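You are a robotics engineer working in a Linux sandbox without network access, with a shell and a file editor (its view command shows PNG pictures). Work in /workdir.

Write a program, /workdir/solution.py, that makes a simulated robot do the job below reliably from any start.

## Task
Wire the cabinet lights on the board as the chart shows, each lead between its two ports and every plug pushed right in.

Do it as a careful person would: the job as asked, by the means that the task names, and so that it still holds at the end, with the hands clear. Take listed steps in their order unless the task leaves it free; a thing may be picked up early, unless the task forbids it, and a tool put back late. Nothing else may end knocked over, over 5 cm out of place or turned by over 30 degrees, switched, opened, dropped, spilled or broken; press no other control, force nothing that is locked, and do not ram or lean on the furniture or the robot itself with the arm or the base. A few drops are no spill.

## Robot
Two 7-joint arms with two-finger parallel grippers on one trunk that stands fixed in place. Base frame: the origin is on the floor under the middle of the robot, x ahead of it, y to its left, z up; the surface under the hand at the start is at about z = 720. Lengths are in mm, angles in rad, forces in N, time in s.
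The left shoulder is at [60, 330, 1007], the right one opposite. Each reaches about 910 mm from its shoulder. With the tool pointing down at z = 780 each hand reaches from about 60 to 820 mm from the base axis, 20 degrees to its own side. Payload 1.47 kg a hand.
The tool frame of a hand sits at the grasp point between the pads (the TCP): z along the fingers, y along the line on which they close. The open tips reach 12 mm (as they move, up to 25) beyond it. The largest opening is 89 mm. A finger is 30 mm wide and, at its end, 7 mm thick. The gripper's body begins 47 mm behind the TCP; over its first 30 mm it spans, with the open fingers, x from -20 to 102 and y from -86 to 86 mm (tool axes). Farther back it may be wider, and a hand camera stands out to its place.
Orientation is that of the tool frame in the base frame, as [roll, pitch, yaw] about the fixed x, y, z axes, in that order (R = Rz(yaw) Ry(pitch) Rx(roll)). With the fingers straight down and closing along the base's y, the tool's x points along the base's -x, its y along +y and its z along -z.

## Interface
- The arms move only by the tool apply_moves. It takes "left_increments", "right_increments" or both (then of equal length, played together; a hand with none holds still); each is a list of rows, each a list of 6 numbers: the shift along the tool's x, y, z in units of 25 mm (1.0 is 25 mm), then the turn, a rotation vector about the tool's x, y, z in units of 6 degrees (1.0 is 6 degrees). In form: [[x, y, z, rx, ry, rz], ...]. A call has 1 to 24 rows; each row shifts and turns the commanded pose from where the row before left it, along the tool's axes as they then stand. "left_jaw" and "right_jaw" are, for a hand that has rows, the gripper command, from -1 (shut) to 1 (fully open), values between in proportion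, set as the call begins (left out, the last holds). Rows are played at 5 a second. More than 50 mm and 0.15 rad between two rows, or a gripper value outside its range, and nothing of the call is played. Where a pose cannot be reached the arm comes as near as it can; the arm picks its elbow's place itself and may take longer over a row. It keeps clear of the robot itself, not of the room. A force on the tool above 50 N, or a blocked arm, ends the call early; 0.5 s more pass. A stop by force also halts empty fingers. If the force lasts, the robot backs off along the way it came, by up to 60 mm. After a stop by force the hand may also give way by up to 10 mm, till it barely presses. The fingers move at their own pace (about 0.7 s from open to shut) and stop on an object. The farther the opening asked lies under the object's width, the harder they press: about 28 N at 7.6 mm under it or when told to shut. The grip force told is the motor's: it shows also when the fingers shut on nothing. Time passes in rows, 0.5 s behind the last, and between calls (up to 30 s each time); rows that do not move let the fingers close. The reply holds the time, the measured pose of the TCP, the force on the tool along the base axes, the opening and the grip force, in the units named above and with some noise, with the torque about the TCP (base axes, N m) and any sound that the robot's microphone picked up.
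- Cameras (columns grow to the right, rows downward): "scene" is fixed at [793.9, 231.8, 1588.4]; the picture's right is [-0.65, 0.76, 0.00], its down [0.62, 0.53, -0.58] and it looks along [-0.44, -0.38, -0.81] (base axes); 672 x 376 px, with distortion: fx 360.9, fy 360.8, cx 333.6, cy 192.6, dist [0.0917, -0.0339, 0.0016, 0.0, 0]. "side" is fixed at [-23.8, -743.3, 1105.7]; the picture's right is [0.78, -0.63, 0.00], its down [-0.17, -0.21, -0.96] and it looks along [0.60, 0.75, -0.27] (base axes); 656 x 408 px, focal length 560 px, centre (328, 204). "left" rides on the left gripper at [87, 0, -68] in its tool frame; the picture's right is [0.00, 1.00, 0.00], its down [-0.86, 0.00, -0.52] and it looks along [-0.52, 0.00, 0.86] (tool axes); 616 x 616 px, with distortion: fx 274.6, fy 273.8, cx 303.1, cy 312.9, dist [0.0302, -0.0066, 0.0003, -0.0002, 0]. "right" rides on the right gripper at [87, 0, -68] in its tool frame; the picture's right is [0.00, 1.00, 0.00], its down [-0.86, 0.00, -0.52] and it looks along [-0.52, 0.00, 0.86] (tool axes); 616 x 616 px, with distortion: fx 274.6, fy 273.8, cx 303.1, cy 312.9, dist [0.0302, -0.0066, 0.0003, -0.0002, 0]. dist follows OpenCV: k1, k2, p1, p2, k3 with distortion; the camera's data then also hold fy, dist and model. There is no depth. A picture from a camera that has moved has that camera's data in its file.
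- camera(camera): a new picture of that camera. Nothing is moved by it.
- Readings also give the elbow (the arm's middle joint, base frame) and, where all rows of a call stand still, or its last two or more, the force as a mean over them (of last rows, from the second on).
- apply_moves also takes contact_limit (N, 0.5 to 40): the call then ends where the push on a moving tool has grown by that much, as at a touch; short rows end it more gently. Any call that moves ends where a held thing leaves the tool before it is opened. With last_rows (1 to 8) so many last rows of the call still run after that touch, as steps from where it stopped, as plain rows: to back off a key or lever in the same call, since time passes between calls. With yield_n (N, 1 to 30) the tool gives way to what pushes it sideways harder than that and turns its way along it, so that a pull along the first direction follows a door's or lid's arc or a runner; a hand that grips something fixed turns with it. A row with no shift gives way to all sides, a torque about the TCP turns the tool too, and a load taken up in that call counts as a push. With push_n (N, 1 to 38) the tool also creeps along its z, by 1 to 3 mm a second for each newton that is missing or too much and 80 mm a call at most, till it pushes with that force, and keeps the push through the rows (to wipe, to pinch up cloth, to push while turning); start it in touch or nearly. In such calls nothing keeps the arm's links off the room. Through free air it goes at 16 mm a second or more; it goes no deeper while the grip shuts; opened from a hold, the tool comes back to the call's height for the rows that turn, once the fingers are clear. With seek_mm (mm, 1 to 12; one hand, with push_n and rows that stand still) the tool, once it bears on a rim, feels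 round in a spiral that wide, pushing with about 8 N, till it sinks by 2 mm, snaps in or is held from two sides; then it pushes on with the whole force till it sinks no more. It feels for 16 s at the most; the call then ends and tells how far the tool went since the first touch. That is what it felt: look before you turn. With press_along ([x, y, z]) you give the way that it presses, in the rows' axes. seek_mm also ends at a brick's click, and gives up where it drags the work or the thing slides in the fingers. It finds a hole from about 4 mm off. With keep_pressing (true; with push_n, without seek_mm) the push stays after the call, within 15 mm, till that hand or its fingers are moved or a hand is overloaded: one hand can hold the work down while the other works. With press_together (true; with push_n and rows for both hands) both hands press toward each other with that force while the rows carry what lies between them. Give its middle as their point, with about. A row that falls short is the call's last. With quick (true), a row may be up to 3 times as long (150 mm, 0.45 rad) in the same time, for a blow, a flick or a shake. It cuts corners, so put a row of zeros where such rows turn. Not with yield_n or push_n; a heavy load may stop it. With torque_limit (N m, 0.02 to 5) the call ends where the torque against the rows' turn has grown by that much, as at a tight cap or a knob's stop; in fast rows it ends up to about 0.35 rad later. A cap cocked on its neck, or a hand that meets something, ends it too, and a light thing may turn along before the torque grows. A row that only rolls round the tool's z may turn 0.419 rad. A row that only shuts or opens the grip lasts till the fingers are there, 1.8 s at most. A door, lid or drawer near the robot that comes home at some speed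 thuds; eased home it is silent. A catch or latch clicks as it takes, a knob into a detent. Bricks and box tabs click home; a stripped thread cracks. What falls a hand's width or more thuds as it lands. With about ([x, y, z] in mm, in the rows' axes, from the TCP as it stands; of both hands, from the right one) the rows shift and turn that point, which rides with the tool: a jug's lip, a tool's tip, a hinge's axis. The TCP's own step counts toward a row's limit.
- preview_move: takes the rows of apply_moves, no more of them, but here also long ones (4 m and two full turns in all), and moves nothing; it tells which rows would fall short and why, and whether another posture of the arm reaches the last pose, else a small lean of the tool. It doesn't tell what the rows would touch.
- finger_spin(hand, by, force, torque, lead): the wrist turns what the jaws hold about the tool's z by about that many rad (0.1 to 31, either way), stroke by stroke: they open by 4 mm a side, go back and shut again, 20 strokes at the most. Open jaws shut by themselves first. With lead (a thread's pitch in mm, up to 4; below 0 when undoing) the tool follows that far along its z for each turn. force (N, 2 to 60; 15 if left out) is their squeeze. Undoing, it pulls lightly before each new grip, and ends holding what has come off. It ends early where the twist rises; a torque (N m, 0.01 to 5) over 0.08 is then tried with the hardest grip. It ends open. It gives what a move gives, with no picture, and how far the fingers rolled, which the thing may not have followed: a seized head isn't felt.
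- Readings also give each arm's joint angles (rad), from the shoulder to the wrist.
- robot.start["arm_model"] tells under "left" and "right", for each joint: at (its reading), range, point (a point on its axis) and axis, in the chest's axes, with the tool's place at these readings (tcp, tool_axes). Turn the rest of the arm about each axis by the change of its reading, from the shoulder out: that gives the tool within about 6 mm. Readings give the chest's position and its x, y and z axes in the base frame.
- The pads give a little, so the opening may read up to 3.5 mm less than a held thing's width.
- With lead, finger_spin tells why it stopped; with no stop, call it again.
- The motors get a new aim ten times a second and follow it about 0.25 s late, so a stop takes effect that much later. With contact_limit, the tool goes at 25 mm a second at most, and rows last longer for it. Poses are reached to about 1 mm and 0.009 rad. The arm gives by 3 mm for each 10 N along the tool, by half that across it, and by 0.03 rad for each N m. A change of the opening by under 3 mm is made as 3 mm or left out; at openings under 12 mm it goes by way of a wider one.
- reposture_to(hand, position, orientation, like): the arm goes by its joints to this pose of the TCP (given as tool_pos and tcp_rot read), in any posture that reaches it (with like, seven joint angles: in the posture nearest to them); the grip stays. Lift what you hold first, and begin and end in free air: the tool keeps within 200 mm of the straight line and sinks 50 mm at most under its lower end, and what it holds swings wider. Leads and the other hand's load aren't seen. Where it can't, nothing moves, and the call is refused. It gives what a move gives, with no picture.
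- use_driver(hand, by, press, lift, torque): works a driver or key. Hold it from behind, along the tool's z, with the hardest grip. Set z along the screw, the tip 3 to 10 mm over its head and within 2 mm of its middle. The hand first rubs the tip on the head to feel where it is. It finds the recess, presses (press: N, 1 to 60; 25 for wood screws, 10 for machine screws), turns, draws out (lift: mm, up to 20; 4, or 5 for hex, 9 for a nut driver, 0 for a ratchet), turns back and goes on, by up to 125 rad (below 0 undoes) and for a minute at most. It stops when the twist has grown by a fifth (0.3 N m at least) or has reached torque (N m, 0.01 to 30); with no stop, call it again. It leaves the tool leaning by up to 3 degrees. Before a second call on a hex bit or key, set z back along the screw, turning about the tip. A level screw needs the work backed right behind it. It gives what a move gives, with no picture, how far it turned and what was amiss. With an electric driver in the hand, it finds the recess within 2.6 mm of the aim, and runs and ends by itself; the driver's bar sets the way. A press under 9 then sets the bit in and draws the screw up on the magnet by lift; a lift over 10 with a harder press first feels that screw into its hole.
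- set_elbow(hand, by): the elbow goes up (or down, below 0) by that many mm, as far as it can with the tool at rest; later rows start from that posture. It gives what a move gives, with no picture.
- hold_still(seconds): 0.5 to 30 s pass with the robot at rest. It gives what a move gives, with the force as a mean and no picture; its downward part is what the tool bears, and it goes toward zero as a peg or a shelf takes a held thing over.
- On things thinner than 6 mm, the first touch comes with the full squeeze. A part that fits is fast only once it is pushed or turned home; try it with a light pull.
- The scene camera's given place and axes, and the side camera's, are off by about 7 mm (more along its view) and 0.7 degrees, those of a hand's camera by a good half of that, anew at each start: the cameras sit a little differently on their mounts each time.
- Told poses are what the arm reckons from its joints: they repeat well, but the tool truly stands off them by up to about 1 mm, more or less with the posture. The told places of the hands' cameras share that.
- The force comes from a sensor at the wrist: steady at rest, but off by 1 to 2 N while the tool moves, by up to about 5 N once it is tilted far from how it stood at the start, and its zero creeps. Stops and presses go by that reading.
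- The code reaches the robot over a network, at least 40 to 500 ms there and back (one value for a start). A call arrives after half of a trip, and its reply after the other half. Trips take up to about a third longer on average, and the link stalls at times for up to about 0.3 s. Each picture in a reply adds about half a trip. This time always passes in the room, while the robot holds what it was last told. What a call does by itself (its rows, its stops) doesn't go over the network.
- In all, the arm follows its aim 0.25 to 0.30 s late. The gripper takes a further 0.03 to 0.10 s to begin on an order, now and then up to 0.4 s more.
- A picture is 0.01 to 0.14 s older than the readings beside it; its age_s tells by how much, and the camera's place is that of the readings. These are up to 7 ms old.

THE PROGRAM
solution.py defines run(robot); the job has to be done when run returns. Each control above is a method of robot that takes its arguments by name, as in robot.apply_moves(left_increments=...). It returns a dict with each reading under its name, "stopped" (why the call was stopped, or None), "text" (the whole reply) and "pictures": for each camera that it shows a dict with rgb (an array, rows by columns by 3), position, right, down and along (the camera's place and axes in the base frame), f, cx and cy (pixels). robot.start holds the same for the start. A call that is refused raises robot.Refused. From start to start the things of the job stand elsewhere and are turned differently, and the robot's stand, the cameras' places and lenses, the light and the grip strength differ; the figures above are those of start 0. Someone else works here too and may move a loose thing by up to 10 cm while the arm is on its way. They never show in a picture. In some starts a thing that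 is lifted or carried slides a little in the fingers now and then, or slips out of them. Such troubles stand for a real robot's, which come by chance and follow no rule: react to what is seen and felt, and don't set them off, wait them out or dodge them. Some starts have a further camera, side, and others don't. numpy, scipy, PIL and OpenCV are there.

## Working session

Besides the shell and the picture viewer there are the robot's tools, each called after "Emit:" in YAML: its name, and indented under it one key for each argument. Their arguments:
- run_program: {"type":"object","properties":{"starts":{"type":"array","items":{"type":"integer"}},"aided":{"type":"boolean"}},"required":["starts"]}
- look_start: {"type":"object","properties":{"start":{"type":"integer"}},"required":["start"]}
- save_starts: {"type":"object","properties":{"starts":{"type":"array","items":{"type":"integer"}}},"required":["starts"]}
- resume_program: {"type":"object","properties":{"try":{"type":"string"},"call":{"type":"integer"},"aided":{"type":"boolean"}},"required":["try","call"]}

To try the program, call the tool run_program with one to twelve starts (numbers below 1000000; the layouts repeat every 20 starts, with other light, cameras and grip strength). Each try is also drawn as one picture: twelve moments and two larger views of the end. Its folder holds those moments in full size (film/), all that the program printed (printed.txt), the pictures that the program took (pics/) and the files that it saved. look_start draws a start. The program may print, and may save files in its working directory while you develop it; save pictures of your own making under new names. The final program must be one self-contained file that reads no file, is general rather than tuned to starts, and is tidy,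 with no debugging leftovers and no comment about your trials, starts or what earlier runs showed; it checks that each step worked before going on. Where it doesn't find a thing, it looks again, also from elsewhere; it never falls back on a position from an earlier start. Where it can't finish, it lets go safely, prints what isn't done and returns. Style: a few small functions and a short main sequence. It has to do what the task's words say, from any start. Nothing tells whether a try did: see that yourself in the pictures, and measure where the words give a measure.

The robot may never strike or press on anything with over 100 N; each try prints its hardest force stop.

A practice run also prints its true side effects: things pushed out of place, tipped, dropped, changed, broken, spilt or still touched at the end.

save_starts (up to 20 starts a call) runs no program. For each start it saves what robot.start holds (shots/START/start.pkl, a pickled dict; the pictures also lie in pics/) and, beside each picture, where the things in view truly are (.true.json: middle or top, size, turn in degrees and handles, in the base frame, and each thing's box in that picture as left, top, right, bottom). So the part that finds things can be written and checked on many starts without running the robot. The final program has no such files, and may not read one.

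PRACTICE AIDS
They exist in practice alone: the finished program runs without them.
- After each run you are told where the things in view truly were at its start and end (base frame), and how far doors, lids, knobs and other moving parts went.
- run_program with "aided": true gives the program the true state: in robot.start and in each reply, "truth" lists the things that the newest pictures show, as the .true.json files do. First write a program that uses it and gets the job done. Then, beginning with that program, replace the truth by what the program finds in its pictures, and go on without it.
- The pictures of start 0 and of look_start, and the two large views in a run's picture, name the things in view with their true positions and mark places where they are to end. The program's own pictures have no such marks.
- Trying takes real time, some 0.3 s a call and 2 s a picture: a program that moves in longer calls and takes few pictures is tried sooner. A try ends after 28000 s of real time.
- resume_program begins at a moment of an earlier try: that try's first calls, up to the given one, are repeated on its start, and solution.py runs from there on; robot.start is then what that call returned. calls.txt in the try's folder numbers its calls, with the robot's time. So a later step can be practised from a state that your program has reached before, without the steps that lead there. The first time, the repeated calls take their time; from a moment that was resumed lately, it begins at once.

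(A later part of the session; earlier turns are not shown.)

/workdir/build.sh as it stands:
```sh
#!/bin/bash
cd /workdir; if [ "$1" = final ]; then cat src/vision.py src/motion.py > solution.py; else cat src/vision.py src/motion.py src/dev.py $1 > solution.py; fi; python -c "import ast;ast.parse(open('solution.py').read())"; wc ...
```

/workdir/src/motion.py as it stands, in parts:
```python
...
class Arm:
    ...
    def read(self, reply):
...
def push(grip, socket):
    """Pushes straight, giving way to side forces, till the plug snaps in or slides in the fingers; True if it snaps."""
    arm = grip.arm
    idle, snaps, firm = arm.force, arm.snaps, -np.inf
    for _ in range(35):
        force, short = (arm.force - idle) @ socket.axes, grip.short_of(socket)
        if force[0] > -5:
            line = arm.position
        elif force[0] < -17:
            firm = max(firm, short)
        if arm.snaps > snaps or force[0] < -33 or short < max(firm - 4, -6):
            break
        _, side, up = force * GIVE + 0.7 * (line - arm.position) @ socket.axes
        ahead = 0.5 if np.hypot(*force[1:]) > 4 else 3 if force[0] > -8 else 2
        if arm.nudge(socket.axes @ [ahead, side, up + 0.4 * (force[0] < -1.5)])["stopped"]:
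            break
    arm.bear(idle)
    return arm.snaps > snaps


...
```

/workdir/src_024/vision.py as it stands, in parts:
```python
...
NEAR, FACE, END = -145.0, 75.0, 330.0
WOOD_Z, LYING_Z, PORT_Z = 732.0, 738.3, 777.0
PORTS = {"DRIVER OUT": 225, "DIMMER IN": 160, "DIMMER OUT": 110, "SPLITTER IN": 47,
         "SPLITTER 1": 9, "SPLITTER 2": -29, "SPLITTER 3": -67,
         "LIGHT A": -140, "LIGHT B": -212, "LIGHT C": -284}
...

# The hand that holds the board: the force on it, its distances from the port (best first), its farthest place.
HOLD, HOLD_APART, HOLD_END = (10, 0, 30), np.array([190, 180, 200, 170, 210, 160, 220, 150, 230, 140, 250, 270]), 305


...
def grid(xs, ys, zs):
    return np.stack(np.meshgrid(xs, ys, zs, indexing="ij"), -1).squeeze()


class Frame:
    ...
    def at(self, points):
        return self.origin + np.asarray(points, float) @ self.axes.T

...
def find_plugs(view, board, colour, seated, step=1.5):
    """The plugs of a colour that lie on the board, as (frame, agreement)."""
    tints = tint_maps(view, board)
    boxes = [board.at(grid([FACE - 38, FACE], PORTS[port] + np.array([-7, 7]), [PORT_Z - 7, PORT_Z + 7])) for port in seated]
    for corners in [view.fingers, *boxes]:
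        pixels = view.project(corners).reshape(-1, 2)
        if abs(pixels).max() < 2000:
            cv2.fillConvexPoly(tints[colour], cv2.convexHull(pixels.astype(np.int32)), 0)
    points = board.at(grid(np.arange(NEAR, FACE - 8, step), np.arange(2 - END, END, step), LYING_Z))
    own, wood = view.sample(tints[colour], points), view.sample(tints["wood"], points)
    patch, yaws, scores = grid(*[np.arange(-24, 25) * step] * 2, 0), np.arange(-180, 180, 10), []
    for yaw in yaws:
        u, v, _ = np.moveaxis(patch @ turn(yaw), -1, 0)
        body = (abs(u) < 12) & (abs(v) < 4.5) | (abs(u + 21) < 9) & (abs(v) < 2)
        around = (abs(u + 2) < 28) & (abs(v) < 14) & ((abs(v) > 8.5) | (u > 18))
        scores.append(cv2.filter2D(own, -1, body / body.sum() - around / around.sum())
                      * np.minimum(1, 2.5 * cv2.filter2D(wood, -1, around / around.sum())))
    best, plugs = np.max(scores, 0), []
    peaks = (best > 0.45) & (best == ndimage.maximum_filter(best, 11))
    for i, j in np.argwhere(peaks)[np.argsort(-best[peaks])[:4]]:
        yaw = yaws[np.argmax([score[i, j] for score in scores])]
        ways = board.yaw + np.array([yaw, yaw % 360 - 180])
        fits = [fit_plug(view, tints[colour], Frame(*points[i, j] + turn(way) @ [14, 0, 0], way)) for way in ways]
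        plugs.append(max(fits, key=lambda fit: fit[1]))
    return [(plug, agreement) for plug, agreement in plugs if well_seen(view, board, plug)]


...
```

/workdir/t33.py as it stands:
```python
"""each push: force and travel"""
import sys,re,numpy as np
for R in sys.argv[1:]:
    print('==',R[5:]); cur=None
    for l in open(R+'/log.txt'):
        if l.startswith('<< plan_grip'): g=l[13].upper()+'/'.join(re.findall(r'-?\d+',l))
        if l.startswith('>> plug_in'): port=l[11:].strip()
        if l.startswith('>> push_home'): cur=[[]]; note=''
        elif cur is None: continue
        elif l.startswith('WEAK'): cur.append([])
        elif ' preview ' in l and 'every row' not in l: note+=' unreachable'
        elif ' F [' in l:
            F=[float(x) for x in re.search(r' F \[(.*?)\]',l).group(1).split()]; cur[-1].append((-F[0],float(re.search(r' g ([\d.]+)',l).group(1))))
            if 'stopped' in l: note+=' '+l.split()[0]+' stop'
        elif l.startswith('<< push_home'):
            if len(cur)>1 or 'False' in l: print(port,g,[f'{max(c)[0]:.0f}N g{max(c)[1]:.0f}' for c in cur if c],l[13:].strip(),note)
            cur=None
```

```bash
cd /workdir && awk '/^>> push_home/{p=1;n++} p&&n<=2{print substr($0,1,90)} /^<< push_home/{p=0}' runs/024_start215/log.txt | head -60; echo; awk '/^>> push_home/{p=1;n++} p&&n==3{print substr($0,1,90)} /^<< push_home/{p=0}' runs/024_start131/log.txt | head -50
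```

```text
>> push_home
#159 160s app r [  42.4 -277.3  796.8] F [-0.1  0.2 -0.1] g 12.0 [-0.8  0.8  1.   1.9 -0.9
#160 160s app r [  43.8 -277.7  797.3] F [-3.7 -0.4  0.6] g 12.0 [-0.7  0.8  1.   1.9 -0.9
#161 162s app r [  43.9 -277.2  796.9] F [-11.4  -0.9   3.2] g 12.0 [-0.7  0.8  1.   1.9 -
#162 162s app r [  44.1 -277.3  797.1] F [-13.5  -0.8   1.1] g 12.0 [-0.7  0.8  1.   1.9 -
#163 163s app r [  44.1 -277.3  797.2] F [-16.3  -1.3   2. ] g 12.0 [-0.7  0.8  1.   1.9 -
#164 164s app r [  44.3 -277.4  797.3] F [-18.8  -0.4   1.6] g 12.0 [-0.7  0.8  1.   1.9 -
#165 165s app r [  44.5 -277.4  797.5] F [-23.   -0.6   2.2] g 12.0 [-0.7  0.8  1.   1.9 -
#166 166s app r [  44.7 -277.4  797.7] F [-26.9  -0.8   2.1] g 12.0 [-0.7  0.8  1.   1.9 -
#167 166s app r [  44.9 -277.4  797.9] F [-30.   -1.3   1.9] g 12.0 [-0.7  0.8  1.   1.8 -
#168 167s app r [  45.9 -277.5  798. ] F [-31.9  -1.3   1.4] g 12.3 [-0.7  0.8  1.   1.8 -
#169 168s app r [  46.9 -277.4  797.7] F [-33.   -0.3   1.2] g 12.3 [-0.7  0.8  1.   1.8 -
#170 169s app r [  53.1 -276.4  798.3] F [-23.9   1.5  -4.5] g 12.3 [-0.7  0.8  1.   1.8 -
#171 170s app r [  52.6 -278.1  800.5] F [-10.5   1.9  -2.7] g 12.3 [-0.7  0.8  1.   1.8 -
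#172 171s app r [  52.3 -279.   801.8] F [-6.4  1.1 -1.5] g 12.3 [-0.7  0.8  1.   1.9 -0.9
#173 172s app r [  52.3 -279.7  803.2] F [-2.6  0.2 -0.5] g 12.3 [-0.7  0.8  1.   1.9 -0.9
#174 preview r ['every row is in reach']
#175 173s app r [  53.3 -280.1  803.7] F [ 0.1 -0.1  0.2] g 24.1 [-0.7  0.8  1.   1.9 -0.9
#176 175s app r [  24.9 -277.8  790.8] F [0.1 0.1 0.4] g 24.1 [-0.7  0.8  1.   1.9 -0.9  1
#177 176s app r [  24.7 -277.7  790.9] F [ 0.2 -0.1  0.1] g 0.0 [-0.7  0.8  1.   1.9 -0.9 
#178 177s app r [  27.  -277.9  790.2] F [0.  0.3 0.5] g 0.0 [-0.7  0.8  1.   1.8 -0.9  1.
#179 178s app r [  30.4 -277.9  790.5] F [ 0.3 -0.2  0.4] g 0.0 [-0.7  0.8  1.   1.8 -0.9 
#180 179s app r [  33.3 -277.7  790.9] F [-0.3  0.   0.5] g 0.0 [-0.7  0.8  1.   1.8 -0.9 
#181 180s app r [  36.5 -277.6  791.1] F [0.  0.3 0.4] g 0.0 [-0.7  0.8  1.   1.8 -0.9  1.
#182 181s app r [  39.6 -278.   790.6] F [0.1 0.2 0.3] g 0.0 [-0.7  0.9  1.   1.8 -0.9  1.
#183 184s app r [   5.1 -278.   790.6] F [0.2 0.1 0.1] g 0.0 [-0.8  0.8  1.1  1.9 -0.9  0.
<< push_home False
>> push_home
#214 233s app r [  43.  -283.4  798.3] F [-0.1  0.   0.1] g 12.3 [-0.7  0.8  1.   1.9 -0.9
#215 234s app r [  45.3 -283.5  798.1] F [-0.3 -1.5  0.1] g 12.3 [-0.7  0.8  1.   1.9 -0.9
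#216 235s app r [  46.6 -283.2  798.1] F [-5.3 -2.7  2.1] g 12.3 [-0.7  0.8  1.   1.9 -0.9
#217 236s app r [  47.9 -283.3  798.3] F [-9.4 -2.1  2.1] g 12.3 [-0.7  0.8  1.   1.9 -0.9
#218 237s app r [  48.6 -283.5  798.3] F [-10.7  -2.1   1.1] g 12.3 [-0.7  0.8  1.   1.8 -
#219 238s app r [  49.3 -283.7  798.5] F [-15.1  -1.7   2.7] g 12.3 [-0.7  0.8  1.   1.8 -
#220 238s app r [  49.8 -283.7  798.7] F [-17.2  -1.3   1.9] g 12.3 [-0.7  0.8  1.   1.8 -
#221 239s app r [  50.4 -283.7  798.8] F [-19.4  -1.1   1.2] g 12.3 [-0.7  0.8  1.   1.8 -
#222 240s app r [  52.6 -283.6  799. ] F [-18.1  -2.1   0.7] g 12.3 [-0.7  0.8  1.   1.8 -
#223 241s app r [  54.7 -283.6  798.8] F [-18.6  -1.7   1.3] g 12.3 [-0.7  0.8  1.   1.8 -
#224 242s app r [  54.5 -283.7  798.5] F [-4.5  1.4 -5. ] g 12.3 [-0.7  0.8  1.   1.8 -0.9
#225 243s app r [  54.4 -283.7  798.4] F [-1.3  2.6 -6.2] g 12.3 [-0.7  0.8  1.   1.8 -0.9
#226 244s app r [  54.3 -283.7  798.3] F [-4.   0.9 -2.1] g 12.3 [-0.7  0.8  1.   1.8 -0.9
#227 244s app r [  54.3 -283.7  798.2] F [-0.2  2.2 -2. ] g 12.3 [-0.7  0.8  1.   1.8 -0.9
<< push_home True

>> push_home
#269 325s app l [  41.9 -131.2  795.3] F [ 0.2 -0.3 -0.4] g 12.4 [-0.1  1.2  1.   1.3 -0.8
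#270 326s app l [  44.  -131.3  796.5] F [-2.7  1.1  0.7] g 12.4 [-0.1  1.2  1.   1.2 -0.8
#271 327s app l [  45.6 -131.2  796.3] F [-6.9  2.6  1.4] g 12.4 [-0.1  1.2  1.   1.2 -0.8
#272 328s app l [  46.3 -131.2  796.9] F [-9.9  3.2  1.4] g 12.4 [-0.1  1.2  1.   1.2 -0.8
#273 329s app l [  47.  -131.   796.8] F [-10.3   3.    1.4] g 12.4 [-0.1  1.2  1.   1.2 -
#274 330s app l [  47.1 -130.9  796.9] F [-11.3   2.    0.7] g 12.4 [-0.1  1.2  1.   1.2 -
#275 331s app l [  47.9 -131.   796.7] F [-14.8   4.    0.4] g 12.4 [-0.1  1.2  1.   1.2 -
WEAK
#276 332s app l [  47.7 -130.8  796.4] F [-1.1 -4.2 -4.3] g 12.4 [-0.1  1.2  1.   1.2 -0.8
#277 333s app l [  47.7 -130.9  796.3] F [-2.  -2.3 -2.6] g 12.4 [-0.1  1.2  1.   1.2 -0.8
#278 preview l ['every row is in reach']
#279 334s app l [  49.9 -128.9  798.7] F [ 0.  -0.1 -0.2] g 24.0 [-0.1  1.2  1.   1.2 -0.8
#280 336s app l [  24.9 -133.6  788.9] F [ 0.2 -0.1  0.1] g 24.0 [-0.1  1.3  1.1  1.2 -0.8
#281 338s app l [  24.7 -133.4  788.9] F [-0.4  0.1 -0.2] g 7.6 [-0.1  1.3  1.1  1.2 -0.8 
#282 338s app l [  24.9 -135.5  788.2] F [-6.1  1.6  0.4] g 7.6 [-0.1  1.3  1.1  1.2 -0.8 
#283 339s app l [  25.  -135.5  788.1] F [-9.7  0.7  1. ] g 7.6 [-0.1  1.3  1.1  1.2 -0.8 
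#284 340s app l [  25.2 -135.2  788.3] F [-10.   -0.7  -0.7] g 7.6 [-0.1  1.3  1.1  1.2 -0
#285 341s app l [  25.2 -135.2  788.4] F [-14.2   0.2   0.1] g 7.6 [-0.1  1.3  1.1  1.1 -0
#286 342s app l [  25.7 -134.4  788.8] F [-15.   -1.3  -1.5] g 7.6 [-0.1  1.3  1.1  1.1 -0
#287 343s app l [  26.  -134.6  789. ] F [-19.   -0.5   0. ] g 7.6 [-0.1  1.3  1.1  1.1 -0
#288 344s app l [  30.1 -133.2  789.7] F [-15.7  -1.2  -0.4] g 7.6 [-0.1  1.3  1.1  1.1 -0
#289 345s app l [  30.  -132.7  790. ] F [-5.4 -5.1 -2.8] g 7.6 [-0.1  1.3  1.1  1.1 -0.8 
#290 346s app l [  29.9 -132.7  790. ] F [-3.7 -4.6 -2.3] g 7.6 [-0.1  1.3  1.1  1.1 -0.8 
#291 347s app l [  29.8 -132.7  790. ] F [-2.  -3.5 -1.3] g 7.6 [-0.1  1.3  1.1  1.1 -0.8 
#292 348s app l [  29.8 -132.7  790. ] F [ 0.  -3.8 -1.9] g 7.6 [-0.1  1.3  1.1  1.1 -0.8 
#293 349s app l [  29.8 -132.7  790.1] F [-2.2 -1.8 -1.3] g 7.6 [-0.1  1.3  1.1  1.1 -0.8 
<< push_home True
```

```bash
cd /workdir && cp -r src src_024b && python - <<'E'
import re
p='src/motion.py'; s=open(p).read()
s=s.replace('''        if arm.snaps > snaps or force[0] < -33 or short < max(firm - 4, -6):
            break
''','''        limit = 24 if firm > 8 else 33  # a pin that stalls so early may be on the socket's rim
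        if arm.snaps > snaps or force[0] < -limit or short < max(firm - 4, -6):
            break
''')
open(p,'w').write(s)
p='src/vision.py'; s=open(p).read()
s=s.replace('''    boxes = [board.at(grid([FACE - 38, FACE], PORTS[port] + np.array([-7, 7]), [PORT_Z - 7, PORT_Z + 7])) for port in seated]
    for corners in [view.fingers, *boxes]:
''','''    box = grid([FACE - 38, FACE], [-7, 7], [PORT_Z - 7, PORT_Z + 7])
    for corners in [view.fingers, *(board.at(box + [0, PORTS[port], 0]) for port in seated)]:
''')
s=s.replace('''# The hand that holds the board: the force on it, its distances from the port (best first), its farthest place.
HOLD, HOLD_APART, HOLD_END = (10, 0, 30), np.array([190, 180, 200, 170, 210, 160, 220, 150, 230, 140, 250, 270]), 305
''','''# The hand that holds the board: the force on it, its farthest place, its distances from the port (best first).
HOLD, HOLD_END = (10, 0, 30), 305
HOLD_APART = np.array([190, 180, 200, 170, 210, 160, 220, 150, 230, 140, 250, 270])
''')
open(p,'w').write(s)
E
./build.sh final; awk 'length>120{print FILENAME": "FNR": "length}' solution.py; python -m pyflakes solution.py 2>&1 | head; ./build.sh
```

```text
688 solution.py
python3.13: No module named pyflakes
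740 solution.py
```

Emit:
run_program:
  starts: [401,402,403,404,405,406,408,409,413,416]

```text
start 401: the program ran to its end; ended at 913 s after 590 calls; force stops 0; side effects: none; picture: runs/025_start401/film.png
truly, at the start (base frame, mm): red lead middle [604.0, 193.0, 735.0]; red plug middle [678.0, 223.0, 738.0], turned -93.0 degrees; red plug middle [674.0, 153.0, 738.0], turned -93.0 degrees; yellow lead middle [597.0, 83.0, 735.0]; yellow plug middle [672.0, 113.0, 738.0], turned -93.0 degrees; yellow plug middle [668.0, 43.0, 738.0], turned -93.0 degrees; blue lead middle [542.0, -305.0, 735.0]; blue plug middle [652.0, -236.0, 738.0], turned -93.0 degrees; blue plug middle [643.0, -386.0, 738.0], turned -93.0 degrees; green lead middle [567.0, -146.0, 735.0]; green plug middle [659.0, -107.0, 738.0], turned -93.0 degrees; green plug middle [654.0, -196.0, 738.0], turned -93.0 degrees; black lead middle [591.0, -27.0, 735.0]; black plug middle [665.0, 3.0, 738.0], turned -93.0 degrees; black plug middle [661.0, -67.0, 738.0], turned -93.0 degrees; lighting board middle [633.0, -80.0, 767.0], turned -93.0 degrees
truly, at the end (base frame, mm): red lead middle [632.0, 113.0, 770.0]; red plug middle [706.0, 141.0, 777.0], turned -93.0 degrees; red plug middle [701.0, 76.0, 777.0], turned -93.0 degrees; yellow lead middle [626.0, -2.0, 769.0]; yellow plug middle [700.0, 26.0, 777.0], turned -94.0 degrees; yellow plug middle [696.0, -37.0, 777.0], turned -93.0 degrees; blue lead middle [608.0, -217.0, 760.0]; blue plug middle [694.0, -75.0, 777.0], turned -92.0 degrees; blue plug middle [677.0, -367.0, 777.0], turned -95.0 degrees; green lead middle [610.0, -200.0, 757.0]; green plug middle [692.0, -113.0, 777.0], turned -92.0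 degrees; green plug middle [681.0, -295.0, 777.0], turned -95.0 degrees; black lead middle [615.0, -183.0, 768.0]; black plug middle [688.0, -151.0, 777.0], turned -94.0 degrees; black plug middle [684.0, -223.0, 777.0], turned -93.0 degrees; lighting board middle [632.0, -80.0, 767.0], turned -93.0 degrees
All leads are plugged in.

start 402: the program ran to its end; ended at 942 s after 563 calls; force stops 0; side effects: none; picture: runs/025_start402/film.png
truly, at the start (base frame, mm): red lead middle [392.0, 357.0, 735.0]; red plug middle [464.0, 392.0, 738.0], turned -89.0 degrees; red plug middle [465.0, 322.0, 738.0], turned -89.0 degrees; yellow lead middle [394.0, 247.0, 735.0]; yellow plug middle [466.0, 282.0, 738.0], turned -89.0 degrees; yellow plug middle [467.0, 212.0, 738.0], turned -89.0 degrees; blue lead middle [366.0, -144.0, 735.0]; blue plug middle [471.0, -68.0, 738.0], turned -89.0 degrees; blue plug middle [473.0, -218.0, 738.0], turned -89.0 degrees; green lead middle [380.0, 16.0, 735.0]; green plug middle [469.0, 62.0, 738.0], turned -89.0 degrees; green plug middle [470.0, -28.0, 738.0], turned -89.0 degrees; black lead middle [396.0, 136.0, 735.0]; black plug middle [467.0, 172.0, 738.0], turned -89.0 degrees; black plug middle [468.0, 102.0, 738.0], turned -89.0 degrees; lighting board middle [441.0, 87.0, 767.0], turned -89.0 degrees
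truly, at the end (base frame, mm): red lead middle [426.0, 279.0, 769.0]; red plug middle [497.0, 313.0, 777.0], turned -90.0 degrees; red plug middle [499.0, 248.0, 777.0], turned -89.0 degrees; yellow lead middle [427.0, 165.0, 768.0]; yellow plug middle [499.0, 198.0, 777.0], turned -90.0 degrees; yellow plug middle [500.0, 135.0, 777.0], turned -89.0 degrees; blue lead middle [426.0, -52.0, 760.0]; blue plug middle [501.0, 96.0, 777.0], turned -87.0 degrees; blue plug middle [505.0, -196.0, 777.0], turned -91.0 degrees; green lead middle [426.0, -35.0, 757.0]; green plug middle [500.0, 58.0, 776.0], turned -88.0 degrees; green plug middle [504.0, -124.0, 777.0], turned -90.0 degrees; black lead middle [431.0, -17.0, 768.0]; black plug middle [502.0, 21.0, 777.0], turned -90.0 degrees; black plug middle [502.0, -52.0, 777.0], turned -89.0 degrees; lighting board middle [440.0, 87.0, 767.0], turned -89.0 degrees
All leads are plugged in.

start 403: the program ran to its end; ended at 904 s after 572 calls; force stops 0; side effects: none; picture: runs/025_start403/film.png
truly, at the start (base frame, mm): red lead middle [475.0, 216.0, 735.0]; red plug middle [546.0, 252.0, 738.0], turned -89.0 degrees; red plug middle [548.0, 182.0, 738.0], turned -89.0 degrees; yellow lead middle [477.0, 106.0, 735.0]; yellow plug middle [549.0, 142.0, 738.0], turned -89.0 degrees; yellow plug middle [550.0, 72.0, 738.0], turned -89.0 degrees; blue lead middle [452.0, -285.0, 735.0]; blue plug middle [556.0, -208.0, 738.0], turned -89.0 degrees; blue plug middle [559.0, -357.0, 738.0], turned -89.0 degrees; green lead middle [465.0, -124.0, 735.0]; green plug middle [553.0, -78.0, 738.0], turned -89.0 degrees; green plug middle [555.0, -167.0, 738.0], turned -89.0 degrees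; black lead middle [479.0, -4.0, 735.0]; black plug middle [551.0, 32.0, 738.0], turned -89.0 degrees; black plug middle [552.0, -38.0, 738.0], turned -89.0 degrees; lighting board middle [525.0, -53.0, 767.0], turned -89.0 degrees
truly, at the end (base frame, mm): red lead middle [509.0, 139.0, 768.0]; red plug middle [581.0, 173.0, 777.0], turned -90.0 degrees; red plug middle [582.0, 108.0, 777.0], turned -89.0 degrees; yellow lead middle [512.0, 25.0, 769.0]; yellow plug middle [583.0, 58.0, 777.0], turned -90.0 degrees; yellow plug middle [585.0, -5.0, 777.0], turned -89.0 degrees; blue lead middle [510.0, -192.0, 759.0]; blue plug middle [584.0, -44.0, 777.0], turned -87.0 degrees; blue plug middle [590.0, -335.0, 777.0], turned -91.0 degrees; green lead middle [512.0, -174.0, 757.0]; green plug middle [586.0, -81.0, 777.0], turned -88.0 degrees; green plug middle [590.0, -264.0, 777.0], turned -90.0 degrees; black lead middle [515.0, -158.0, 768.0]; black plug middle [586.0, -119.0, 777.0], turned -89.0 degrees; black plug middle [588.0, -192.0, 777.0], turned -89.0 degrees; lighting board middle [524.0, -53.0, 767.0], turned -89.0 degrees
All leads are plugged in.

start 404: the program ran to its end; ended at 805 s after 582 calls; force stops 0; side effects: none; picture: runs/025_start404/film.png
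truly, at the start (base frame, mm): red lead middle [477.0, 230.0, 735.0]; red plug middle [550.0, 264.0, 738.0], turned -91.0 degrees; red plug middle [549.0, 194.0, 738.0], turned -90.0 degrees; yellow lead middle [476.0, 120.0, 735.0]; yellow plug middle [549.0, 154.0, 738.0], turned -91.0 degrees; yellow plug middle [548.0, 84.0, 738.0], turned -90.0 degrees; blue lead middle [440.0, -270.0, 735.0]; blue plug middle [546.0, -196.0, 738.0], turned -91.0 degrees; blue plug middle [545.0, -346.0, 738.0], turned -90.0 degrees; green lead middle [457.0, -110.0, 735.0]; green plug middle [547.0, -66.0, 738.0], turned -91.0 degrees; green plug middle [546.0, -156.0, 738.0], turned -90.0 degrees; black lead middle [475.0, 10.0, 735.0]; black plug middle [548.0, 44.0, 738.0], turned -91.0 degrees; black plug middle [547.0, -26.0, 738.0], turned -90.0 degrees; lighting board middle [520.0, -41.0, 767.0], turned -90.0 degrees
truly, at the end (base frame, mm): red lead middle [510.0, 151.0, 770.0]; red plug middle [582.0, 184.0, 777.0], turned -90.0 degrees; red plug middle [582.0, 119.0, 777.0], turned -90.0 degrees; yellow lead middle [508.0, 38.0, 769.0]; yellow plug middle [580.0, 69.0, 777.0], turned -91.0 degrees; yellow plug middle [580.0, 6.0, 777.0], turned -90.0 degrees; blue lead middle [502.0, -179.0, 760.0]; blue plug middle [580.0, -33.0, 777.0], turned -89.0 degrees; blue plug middle [578.0, -325.0, 777.0], turned -92.0 degrees; green lead middle [502.0, -162.0, 757.0]; green plug middle [579.0, -71.0, 776.0], turned -89.0 degrees; green plug middle [578.0, -253.0, 777.0], turned -92.0 degrees; black lead middle [507.0, -144.0, 768.0]; black plug middle [580.0, -108.0, 777.0], turned -91.0 degrees; black plug middle [578.0, -181.0, 777.0], turned -91.0 degrees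; lighting board middle [519.0, -41.0, 767.0], turned -91.0 degrees
All leads are plugged in.

start 405: the program ran to its end; ended at 749 s after 578 calls; force stops 0; side effects: none; picture: runs/025_start405/film.png
truly, at the start (base frame, mm): red lead middle [406.0, 203.0, 735.0]; red plug middle [478.0, 237.0, 738.0], turned -90.0 degrees; red plug middle [478.0, 167.0, 738.0], turned -90.0 degrees; yellow lead middle [405.0, 93.0, 735.0]; yellow plug middle [478.0, 127.0, 738.0], turned -90.0 degrees; yellow plug middle [477.0, 57.0, 738.0], turned -90.0 degrees; blue lead middle [369.0, -297.0, 735.0]; blue plug middle [475.0, -223.0, 738.0], turned -90.0 degrees; blue plug middle [474.0, -372.0, 738.0], turned -90.0 degrees; green lead middle [386.0, -137.0, 735.0]; green plug middle [476.0, -93.0, 738.0], turned -90.0 degrees; green plug middle [475.0, -183.0, 738.0], turned -90.0 degrees; black lead middle [404.0, -17.0, 735.0]; black plug middle [477.0, 17.0, 738.0], turned -90.0 degrees; black plug middle [476.0, -53.0, 738.0], turned -90.0 degrees; lighting board middle [449.0, -67.0, 767.0], turned -90.0 degrees
truly, at the end (base frame, mm): red lead middle [438.0, 125.0, 770.0]; red plug middle [511.0, 157.0, 777.0], turned -90.0 degrees; red plug middle [510.0, 92.0, 777.0], turned -90.0 degrees; yellow lead middle [437.0, 11.0, 769.0]; yellow plug middle [509.0, 42.0, 777.0], turned -91.0 degrees; yellow plug middle [509.0, -21.0, 777.0], turned -90.0 degrees; blue lead middle [432.0, -205.0, 761.0]; blue plug middle [510.0, -59.0, 777.0], turned -90.0 degrees; blue plug middle [508.0, -351.0, 777.0], turned -92.0 degrees; green lead middle [432.0, -188.0, 757.0]; green plug middle [509.0, -97.0, 777.0], turned -90.0 degrees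; green plug middle [508.0, -279.0, 777.0], turned -92.0 degrees; black lead middle [437.0, -171.0, 769.0]; black plug middle [509.0, -135.0, 777.0], turned -91.0 degrees; black plug middle [509.0, -208.0, 777.0], turned -90.0 degrees; lighting board middle [448.0, -67.0, 767.0], turned -90.0 degrees
All leads are plugged in.

start 406: the program ran to its end; ended at 784 s after 604 calls; force stops 0; side effects: none; picture: runs/025_start406/film.png
truly, at the start (base frame, mm): red lead middle [598.0, 324.0, 735.0]; red plug middle [672.0, 356.0, 738.0], turned -92.0 degrees; red plug middle [669.0, 286.0, 738.0], turned -92.0 degrees; yellow lead middle [594.0, 214.0, 735.0]; yellow plug middle [668.0, 246.0, 738.0], turned -92.0 degrees; yellow plug middle [665.0, 176.0, 738.0], turned -92.0 degrees; blue lead middle [546.0, -175.0, 735.0]; blue plug middle [655.0, -104.0, 738.0], turned -92.0 degrees; blue plug middle [649.0, -253.0, 738.0], turned -92.0 degrees; green lead middle [568.0, -15.0, 735.0]; green plug middle [659.0, 26.0, 738.0], turned -92.0 degrees; green plug middle [656.0, -64.0, 738.0], turned -92.0 degrees; black lead middle [590.0, 104.0, 735.0]; black plug middle [663.0, 136.0, 738.0], turned -92.0 degrees; black plug middle [661.0, 66.0, 738.0], turned -92.0 degrees; lighting board middle [633.0, 52.0, 767.0], turned -92.0 degrees
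truly, at the end (base frame, mm): red lead middle [628.0, 245.0, 770.0]; red plug middle [701.0, 275.0, 777.0], turned -92.0 degrees; red plug middle [699.0, 210.0, 777.0], turned -92.0 degrees; yellow lead middle [624.0, 131.0, 768.0]; yellow plug middle [697.0, 160.0, 777.0], turned -93.0 degrees; yellow plug middle [694.0, 97.0, 777.0], turned -92.0 degrees; blue lead middle [611.0, -85.0, 760.0]; blue plug middle [693.0, 58.0, 777.0], turned -90.0 degrees; blue plug middle [682.0, -233.0, 777.0], turned -94.0 degrees; green lead middle [613.0, -68.0, 758.0]; green plug middle [692.0, 21.0, 777.0], turned -91.0 degrees; green plug middle [686.0, -162.0, 777.0], turned -93.0 degrees; black lead middle [618.0, -52.0, 768.0]; black plug middle [691.0, -17.0, 777.0], turned -93.0 degrees; black plug middle [688.0, -90.0, 777.0], turned -92.0 degrees; lighting board middle [632.0, 52.0, 767.0], turned -92.0 degrees
carry: the plug did not snap in
All leads are plugged in.

start 408: the program ran to its end; ended at 713 s after 583 calls; force stops 0; side effects: none; picture: runs/025_start408/film.png
truly, at the start (base frame, mm): red lead middle [485.0, 363.0, 735.0]; red plug middle [558.0, 397.0, 738.0], turned -90.0 degrees; red plug middle [558.0, 327.0, 738.0], turned -90.0 degrees; yellow lead middle [485.0, 253.0, 735.0]; yellow plug middle [557.0, 287.0, 738.0], turned -90.0 degrees; yellow plug middle [557.0, 217.0, 738.0], turned -90.0 degrees; blue lead middle [449.0, -137.0, 735.0]; blue plug middle [555.0, -63.0, 738.0], turned -90.0 degrees; blue plug middle [554.0, -213.0, 738.0], turned -90.0 degrees; green lead middle [466.0, 23.0, 735.0]; green plug middle [556.0, 67.0, 738.0], turned -90.0 degrees; green plug middle [555.0, -23.0, 738.0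], turned -90.0 degrees; black lead middle [484.0, 143.0, 735.0]; black plug middle [557.0, 177.0, 738.0], turned -90.0 degrees; black plug middle [556.0, 107.0, 738.0], turned -90.0 degrees; lighting board middle [529.0, 92.0, 767.0], turned -90.0 degrees
truly, at the end (base frame, mm): red lead middle [518.0, 285.0, 769.0]; red plug middle [590.0, 317.0, 777.0], turned -91.0 degrees; red plug middle [590.0, 252.0, 777.0], turned -90.0 degrees; yellow lead middle [518.0, 171.0, 769.0]; yellow plug middle [590.0, 202.0, 777.0], turned -91.0 degrees; yellow plug middle [590.0, 139.0, 777.0], turned -90.0 degrees; blue lead middle [512.0, -46.0, 760.0]; blue plug middle [589.0, 100.0, 777.0], turned -89.0 degrees; blue plug middle [587.0, -192.0, 777.0], turned -92.0 degrees; green lead middle [512.0, -28.0, 757.0]; green plug middle [589.0, 63.0, 777.0], turned -90.0 degrees; green plug middle [588.0, -120.0, 777.0], turned -92.0 degrees; black lead middle [517.0, -12.0, 769.0]; black plug middle [589.0, 25.0, 777.0], turned -91.0 degrees; black plug middle [588.0, -48.0, 777.0], turned -90.0 degrees; lighting board middle [528.0, 92.0, 767.0], turned -90.0 degrees
All leads are plugged in.

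start 409: the program ran to its end; ended at 891 s after 567 calls; force stops 0; side effects: none; picture: runs/025_start409/film.png
truly, at the start (base frame, mm): red lead middle [430.0, 197.0, 735.0]; red plug middle [503.0, 232.0, 738.0], turned -90.0 degrees; red plug middle [503.0, 162.0, 738.0], turned -90.0 degrees; yellow lead middle [430.0, 87.0, 735.0]; yellow plug middle [503.0, 122.0, 738.0], turned -90.0 degrees; yellow plug middle [503.0, 52.0, 738.0], turned -90.0 degrees; blue lead middle [398.0, -303.0, 735.0]; blue plug middle [503.0, -229.0, 738.0], turned -90.0 degrees; blue plug middle [503.0, -378.0, 738.0], turned -90.0 degrees; green lead middle [414.0, -143.0, 735.0]; green plug middle [503.0, -98.0, 738.0], turned -90.0 degrees; green plug middle [503.0, -188.0, 738.0], turned -90.0 degrees; black lead middle [431.0, -23.0, 735.0]; black plug middle [503.0, 12.0, 738.0], turned -90.0 degrees; black plug middle [503.0, -58.0, 738.0], turned -90.0 degrees; lighting board middle [476.0, -73.0, 767.0], turned -90.0 degrees
truly, at the end (base frame, mm): red lead middle [463.0, 119.0, 769.0]; red plug middle [535.0, 152.0, 777.0], turned -90.0 degrees; red plug middle [536.0, 87.0, 777.0], turned -90.0 degrees; yellow lead middle [464.0, 5.0, 769.0]; yellow plug middle [536.0, 37.0, 777.0], turned -91.0 degrees; yellow plug middle [536.0, -27.0, 777.0], turned -90.0 degrees; blue lead middle [459.0, -212.0, 760.0]; blue plug middle [536.0, -65.0, 777.0], turned -88.0 degrees; blue plug middle [536.0, -357.0, 777.0], turned -92.0 degrees; green lead middle [460.0, -195.0, 757.0]; green plug middle [535.0, -103.0, 776.0], turned -89.0 degrees; green plug middle [536.0, -285.0, 777.0], turned -91.0 degrees; black lead middle [464.0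, -178.0, 768.0]; black plug middle [535.0, -140.0, 777.0], turned -90.0 degrees; black plug middle [536.0, -213.0, 777.0], turned -90.0 degrees; lighting board middle [475.0, -74.0, 767.0], turned -90.0 degrees
All leads are plugged in.

start 413: the program ran to its end; ended at 701 s after 571 calls; force stops 0; side effects: none; picture: runs/025_start413/film.png
truly, at the start (base frame, mm): red lead middle [445.0, 329.0, 735.0]; red plug middle [519.0, 360.0, 738.0], turned -92.0 degrees; red plug middle [516.0, 290.0, 738.0], turned -92.0 degrees; yellow lead middle [440.0, 219.0, 735.0]; yellow plug middle [514.0, 250.0, 738.0], turned -92.0 degrees; yellow plug middle [511.0, 181.0, 738.0], turned -92.0 degrees; blue lead middle [392.0, -170.0, 735.0]; blue plug middle [500.0, -99.0, 738.0], turned -92.0 degrees; blue plug middle [494.0, -249.0, 738.0], turned -92.0 degrees; green lead middle [414.0, -11.0, 735.0]; green plug middle [505.0, 31.0, 738.0], turned -92.0 degrees; green plug middle [502.0, -59.0, 738.0], turned -92.0 degrees; black lead middle [436.0, 109.0, 735.0]; black plug middle [510.0, 141.0, 738.0], turned -92.0 degrees; black plug middle [507.0, 71.0, 738.0], turned -92.0 degrees; lighting board middle [479.0, 57.0, 767.0], turned -92.0 degrees
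truly, at the end (base frame, mm): red lead middle [474.0, 249.0, 770.0]; red plug middle [547.0, 279.0, 777.0], turned -92.0 degrees; red plug middle [546.0, 214.0, 777.0], turned -92.0 degrees; yellow lead middle [470.0, 136.0, 769.0]; yellow plug middle [544.0, 164.0, 777.0], turned -93.0 degrees; yellow plug middle [541.0, 101.0, 777.0], turned -92.0 degrees; blue lead middle [457.0, -80.0, 761.0]; blue plug middle [540.0, 63.0, 777.0], turned -91.0 degrees; blue plug middle [528.0, -229.0, 777.0], turned -94.0 degrees; green lead middle [458.0, -62.0, 758.0]; green plug middle [538.0, 25.0, 777.0], turned -92.0 degrees; green plug middle [530.0, -157.0, 776.0], turned -94.0 degrees; black lead middle [464.0, -47.0, 768.0]; black plug middle [537.0, -13.0, 777.0], turned -93.0 degrees; black plug middle [534.0, -85.0, 777.0], turned -92.0 degrees; lighting board middle [479.0, 57.0, 767.0], turned -92.0 degrees
All leads are plugged in.

start 416: the program ran to its end; ended at 786 s after 580 calls; force stops 0; side effects: none; picture: runs/025_start416/film.png
truly, at the start (base frame, mm): red lead middle [508.0, 154.0, 735.0]; red plug middle [583.0, 183.0, 738.0], turned -94.0 degrees; red plug middle [578.0, 114.0, 738.0], turned -94.0 degrees; yellow lead middle [500.0, 44.0, 735.0]; yellow plug middle [575.0, 74.0, 738.0], turned -94.0 degrees; yellow plug middle [570.0, 4.0, 738.0], turned -94.0 degrees; blue lead middle [439.0, -343.0, 735.0]; blue plug middle [550.0, -276.0, 738.0], turned -94.0 degrees; blue plug middle [539.0, -425.0, 738.0], turned -94.0 degrees; green lead middle [467.0, -184.0, 735.0]; green plug middle [559.0, -146.0, 738.0], turned -94.0 degrees; green plug middle [553.0, -235.0, 738.0], turned -94.0 degrees;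 black lead middle [492.0, -66.0, 735.0]; black plug middle [567.0, -36.0, 738.0], turned -94.0 degrees; black plug middle [562.0, -106.0, 738.0], turned -94.0 degrees; lighting board middle [534.0, -119.0, 767.0], turned -94.0 degrees
truly, at the end (base frame, mm): red lead middle [535.0, 74.0, 769.0]; red plug middle [610.0, 101.0, 777.0], turned -94.0 degrees; red plug middle [604.0, 36.0, 777.0], turned -94.0 degrees; yellow lead middle [527.0, -40.0, 768.0]; yellow plug middle [602.0, -13.0, 777.0], turned -95.0 degrees; yellow plug middle [597.0, -76.0, 777.0], turned -94.0 degrees; blue lead middle [508.0, -255.0, 760.0]; blue plug middle [595.0, -115.0, 777.0], turned -93.0 degrees; blue plug middle [574.0, -406.0, 777.0], turned -96.0 degrees; green lead middle [510.0, -238.0, 757.0]; green plug middle [592.0, -153.0, 777.0], turned -93.0 degrees; green plug middle [580.0, -334.0, 777.0], turned -96.0 degrees; black lead middle [516.0, -222.0, 768.0]; black plug middle [590.0, -190.0, 777.0], turned -95.0 degrees; black plug middle [585.0, -263.0, 777.0], turned -94.0 degrees; lighting board middle [533.0, -119.0, 767.0], turned -94.0 degrees
All leads are plugged in.
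```

```bash
cd /workdir; python summ.py runs/025_start406 | cut -c1-200; python t33.py runs/025_*; ls runs/025_start406; grep -n "push_home" runs/025_start406/log.txt | head -30
```

```text
== runs/025_start406
blue LIGHT C: R7/0 at [41.1 -304.7] 0 push ok Fx-11 Fy-2 Fz-6
blue: R7/0 at [41.6 -154.4] 0
green LIGHT B: R7/0 at [41.5 -114.9] 0 push FAIL Fx-24 Fy-2 Fz3 !! push_home Trouble('the plug did not snap in') !! plug_in Trouble('the plug did not snap in')
green LIGHT B: R7/0 at [38.9 -215.9] -8 push ok Fx-10 Fy2 Fz-5
black LIGHT A: R7/0 at [41.3 15.] 0 push ok Fx-9 Fy-3 Fz-4
black SPLITTER 3: L7/-12 at [9.3 21.3] 57 push ok Fx-8 Fy3 Fz-2
green SPLITTER 2: L7/0 at [41.1 -22.4] 34 push ok Fx-18 Fy-4 Fz-4
blue SPLITTER 1: R7/24 at [34.2 -249.4] -18 push ok Fx-10 Fy-4 Fz-2
yellow SPLITTER IN: L7/0 at [41.6 124.8] 1 push ok Fx-9 Fy-3 Fz-4
yellow DIMMER OUT: L7/0 at [40.3 196.8] 43 push ok Fx-12 Fy-2 Fz-4
red DIMMER IN: L7/0 at [41.7 235.] 1 push ok Fx-10 Fy-2 Fz-4
red DRIVER OUT: L7/0 at [40.8 306.9] 41 push ok Fx-13 Fy2 Fz-7
elbow x 171 |y| 540 z 1072
== 025_start401
== 025_start402
== 025_start403
== 025_start404
== 025_start405
== 025_start406
LIGHT B R7/0 ['24N g12'] False 
== 025_start408
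== 025_start409
== 025_start413
== 025_start416
calls.txt
data.pkl
film
film.png
log.txt
pics
printed.txt
solution.py
138:>> push_home
151:<< push_home True
220:>> push_home
230:<< push_home False
231:!! push_home Trouble('the plug did not snap in')
282:>> push_home
294:<< push_home True
336:>> push_home
346:<< push_home True
388:>> push_home
397:<< push_home True
439:>> push_home
453:<< push_home True
495:>> push_home
505:<< push_home True
548:>> push_home
558:<< push_home True
600:>> push_home
610:<< push_home True
652:>> push_home
661:<< push_home True
703:>> push_home
715:<< push_home True
```

View /workdir/runs/025_start406/film.png

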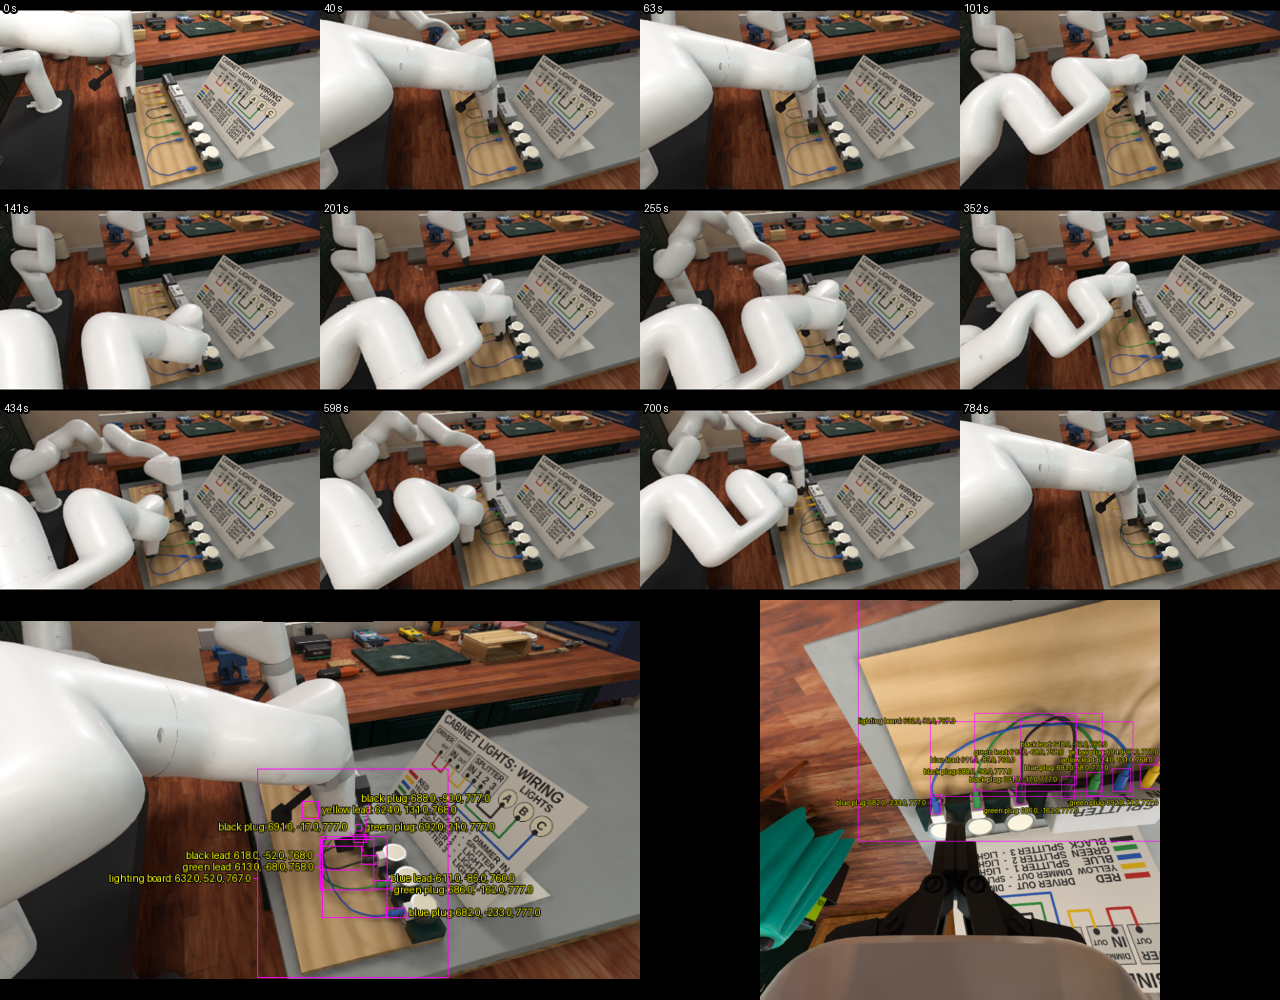

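```bash
cd /workdir && sed -n '188,296p' runs/025_start406/log.txt | sed -E 's/ g ([0-9.]+) \[.*\] \[[ 0-9-]*\]/ g \1/' | cut -c1-150
```

```text
#198 shot 42 r board [633.1  52.6  -0.5] -2.14 [] 
>> choose_plug green
<< choose_plug [  41.5 -114.8  738.3] 0
>> line_up green
>> plan_grip
#199 preview r ['every row is in reach']
<< plan_grip right pitch 7 roll 0
#200 221s app r [  19.4 -116.1  833.9] F [ 0.5 -0.4  0. ] g 24.2
#202 shot 43 r board [633.1  52.6  -0.5] -2.14 [] 
>> track_board
<< track_board [632.8  52.5  -0.5] -2.14
<< line_up [  41.5 -114.9  738.3] 0
>> pick_up
#203 227s app r [  20.  -114.6  772.9] F [ 0.1 -0.5  0.1] g 24.2
#204 228s app r [  19.4 -114.7  759.4] F [ 0.1 -0.3 -0.2] g 24.2
#205 230s app r [  19.5 -114.4  759.5] F [ 0.5 -0.6  0.2] g 12.5
#206 231s app r [  19.6 -114.9  826.5] F [ 0.2 -0.5 -0.6] g 12.5
>> plug_in LIGHT B
#207 233s app r [  17.5 -212.3  826.2] F [ 0.1 -0.5 -0.6] g 12.1
#208 235s app r [  20.4 -210.9  797.6] F [ 0.1 -0.3 -0.2] g 12.1
>> hold_board LIGHT B
#209 237s app l [-117.5  -32.1  837.3] F [-0.2  0.4 -0.6] g 0.0
#210 242s app l [-120.1  -33.   761.6] F [-0.1  0.  -0.4] g 0.0
#211 243s app l [-122.3  -33.3  757.3] F [-0.1  0.3  3.1] g 0.0
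#212 244s app l [-122.6  -33.4  757. ] F [-0.8  4.6 15.3] g 0.0
#213 246s app l [-123.3  -33.6  756.9] F [ 2.9  4.4 22.3] g 0.0
#214 247s app l [-123.3  -33.5  756.9] F [ 7.3  2.5 23.6] g 0.0
#215 248s app l [-123.3  -33.5  756.9] F [ 7.9  3.2 26.8] g 0.0
#216 248s app l [-123.4  -33.5  756.9] F [ 8.9  1.5 27.4] g 0.0
#218 shot 44 r board [632.8  52.5  -0.5] -2.14 [] 
>> track_board
<< track_board [633.4  52.6  -0.5] -2.18
>> push_home
#219 252s app r [  41.8 -211.8  798.5] F [ 0.2  0.  -0.4] g 12.1
#220 252s app r [  42.  -211.5  798.3] F [-6.2 -1.1  1. ] g 12.1
#221 254s app r [  41.8 -211.1  798.1] F [-12.5  -1.6   2.2] g 12.1
#222 254s app r [  42.  -211.2  798.3] F [-16.4  -0.8   1.3] g 12.1
#223 255s app r [  42.1 -211.2  798.5] F [-20.   -1.1   1.5] g 12.1
#224 256s app r [  42.3 -211.2  798.5] F [-23.9  -0.9   2.7] g 12.1
#225 257s app r [  42.1 -212.8  800.9] F [-8.1  1.3 -2.6] g 12.1
#226 258s app r [  42.1 -214.2  802.1] F [-3.2  0.5 -0.8] g 12.1
#227 262s app r [   9.  -214.7  803.1] F [ 0.2 -0.4 -0.5] g 12.1
<< push_home False
!! push_home Trouble('the plug did not snap in')
#228 264s app l [-120.6  -30.1  761.1] F [-0.4  0.  -0.6] g 0.0
!! plug_in Trouble('the plug did not snap in')
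>> put_back
#229 266s app r [   9.4 -214.8  826.4] F [ 0.  -0.4 -0.5] g 12.1
#230 preview r ['every row is in reach']
>> lay_down
#231 267s app r [  13.1 -212.5  825.2] F [-0.1 -0.3 -0.5] g 12.1
#232 271s app r [  12.7 -211.4  773.7] F [ 0.1 -0.5 -0.2] g 12.1
#233 272s app r [  13.  -212.3  759.2] F [0.3 0.  0.1] g 12.1
#234 273s app r [  12.9 -212.1  759.3] F [-0.3  0.1  0.4] g 24.2
!! carry Trouble('the plug did not snap in')
>> carry green LIGHT B
>> overview
#235 275s app l [-120.3  -29.4  881.7] F [-0.4  0.  -0.5] g 0.0
#236 276s rep l [-40.2 230.  950.4] F [-0.6  0.3 -0.5] g 0.0
#237 278s app r [  12.5 -212.1  880.4] F [ 0.1 -0.2 -0.4] g 24.2
#238 279s rep r [ -39.9 -229.7  950.3] F [0.3 0.4 0.2] g 24.2
#240 shot 45 l board [633.4  52.6  -0.5] -2.18 [] 
#242 shot 46 r board [633.4  52.6  -0.5] -2.18 [] 
>> choose_plug green
<< choose_plug [  38.2 -216.   738.3] -7
>> line_up green
>> plan_grip
#243 preview r ['every row is in reach']
<< plan_grip right pitch 7 roll 0
#244 285s app r [  16.2 -213.   834. ] F [ 0.   0.  -0.2] g 24.2
#246 shot 47 r board [633.4  52.6  -0.5] -2.18 [] 
>> track_board
<< track_board [633.   52.6  -0.5] -2.12
<< line_up [  38.9 -215.9  738.3] -8
>> pick_up
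#247 290s app r [  17.7 -213.1  773.4] F [ 0.2 -0.2 -0.2] g 24.2
#248 292s app r [  17.5 -213.2  759.8] F [0.2 0.6 1. ] g 24.2
#249 293s app r [  17.3 -213.7  759.5] F [ 0.5  0.  -0.1] g 12.5
#250 294s app r [  17.  -213.   826.4] F [ 0.  -0.5 -0.4] g 12.5
>> plug_in LIGHT B
#251 296s app r [  18.  -211.5  826.7] F [ 0.  -0.2 -0.4] g 12.5
#252 298s app r [  19.9 -211.2  797.1] F [-0.1 -0.3  0. ] g 12.5
>> hold_board LIGHT B
#253 301s app l [-117.3  -51.8  837.7] F [-0.6 -0.1 -0.3] g 0.0
#254 306s app l [-120.5  -52.9  761.4] F [-0.5  0.2 -0.3] g 0.0
#255 308s app l [-122.5  -53.1  757.2] F [0.6 1.  3.8] g 0.0
#256 309s app l [-122.8  -53.2  757. ] F [-1.4  5.  17.2] g 0.0
#257 310s app l [-123.   -53.1  756.9] F [ 3.5  3.8 21.6] g 0.0
#258 311s app l [-123.   -53.1  756.9] F [ 5.9  3.2 23.7] g 0.0
#259 312s app l [-123.   -53.   756.9] F [ 8.7  2.4 26. ] g 0.0
#260 313s app l [-123.   -53.   756.9] F [ 8.1  1.9 27.6] g 0.0
#262 shot 48 r board [633.   52.6  -0.5] -2.12 [] 
>> track_board
<< track_board [632.9  52.4  -0.5] -2.16
>> push_home
#263 316s app r [  42.4 -212.   798.1] F [ 0.1 -0.3 -0.5] g 12.5
#264 317s app r [  45.3 -212.2  798.3] F [-1.5 -0.9 -1. ] g 12.5
#265 318s app r [  46.8 -212.1  798.2] F [-3.4 -1.8 -0.5] g 12.5
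#266 319s app r [  48.6 -212.1  798.4] F [-6.9 -2.  -0.1] g 12.5
#267 320s app r [  50.6 -211.9  798.6] F [-9.6 -2.   0.5] g 12.5
#268 321s app r [  51.7 -212.4  798.5] F [-9.4 -1.3  0.4] g 12.5
#269 322s app r [  54.  -212.1  798.5] F [-10.3  -2.3   0. ] g 12.5 heard: snap
#270 323s app r [  53.8 -212.3  798.3] F [ 0.4  2.2 -5.4] g 12.5
#271 324s app r [  53.8 -212.3  798.3] F [-0.9  2.4 -4. ] g 12.5
#272 325s app r [  53.7 -212.2  798.2] F [-4.1  0.3 -0.3] g 12.5
#273 325s app r [  53.7 -212.3  798.2] F [-0.1  2.1 -0.5] g 12.5
<< push_home True
#274 326s app r [  52.9 -213.4  797.7] F [ 0.  -0.5 -0.4] g 24.2
#275 329s app l [-119.5  -49.6  761. ] F [-0.2 -0.1 -0.6] g 0.0
```

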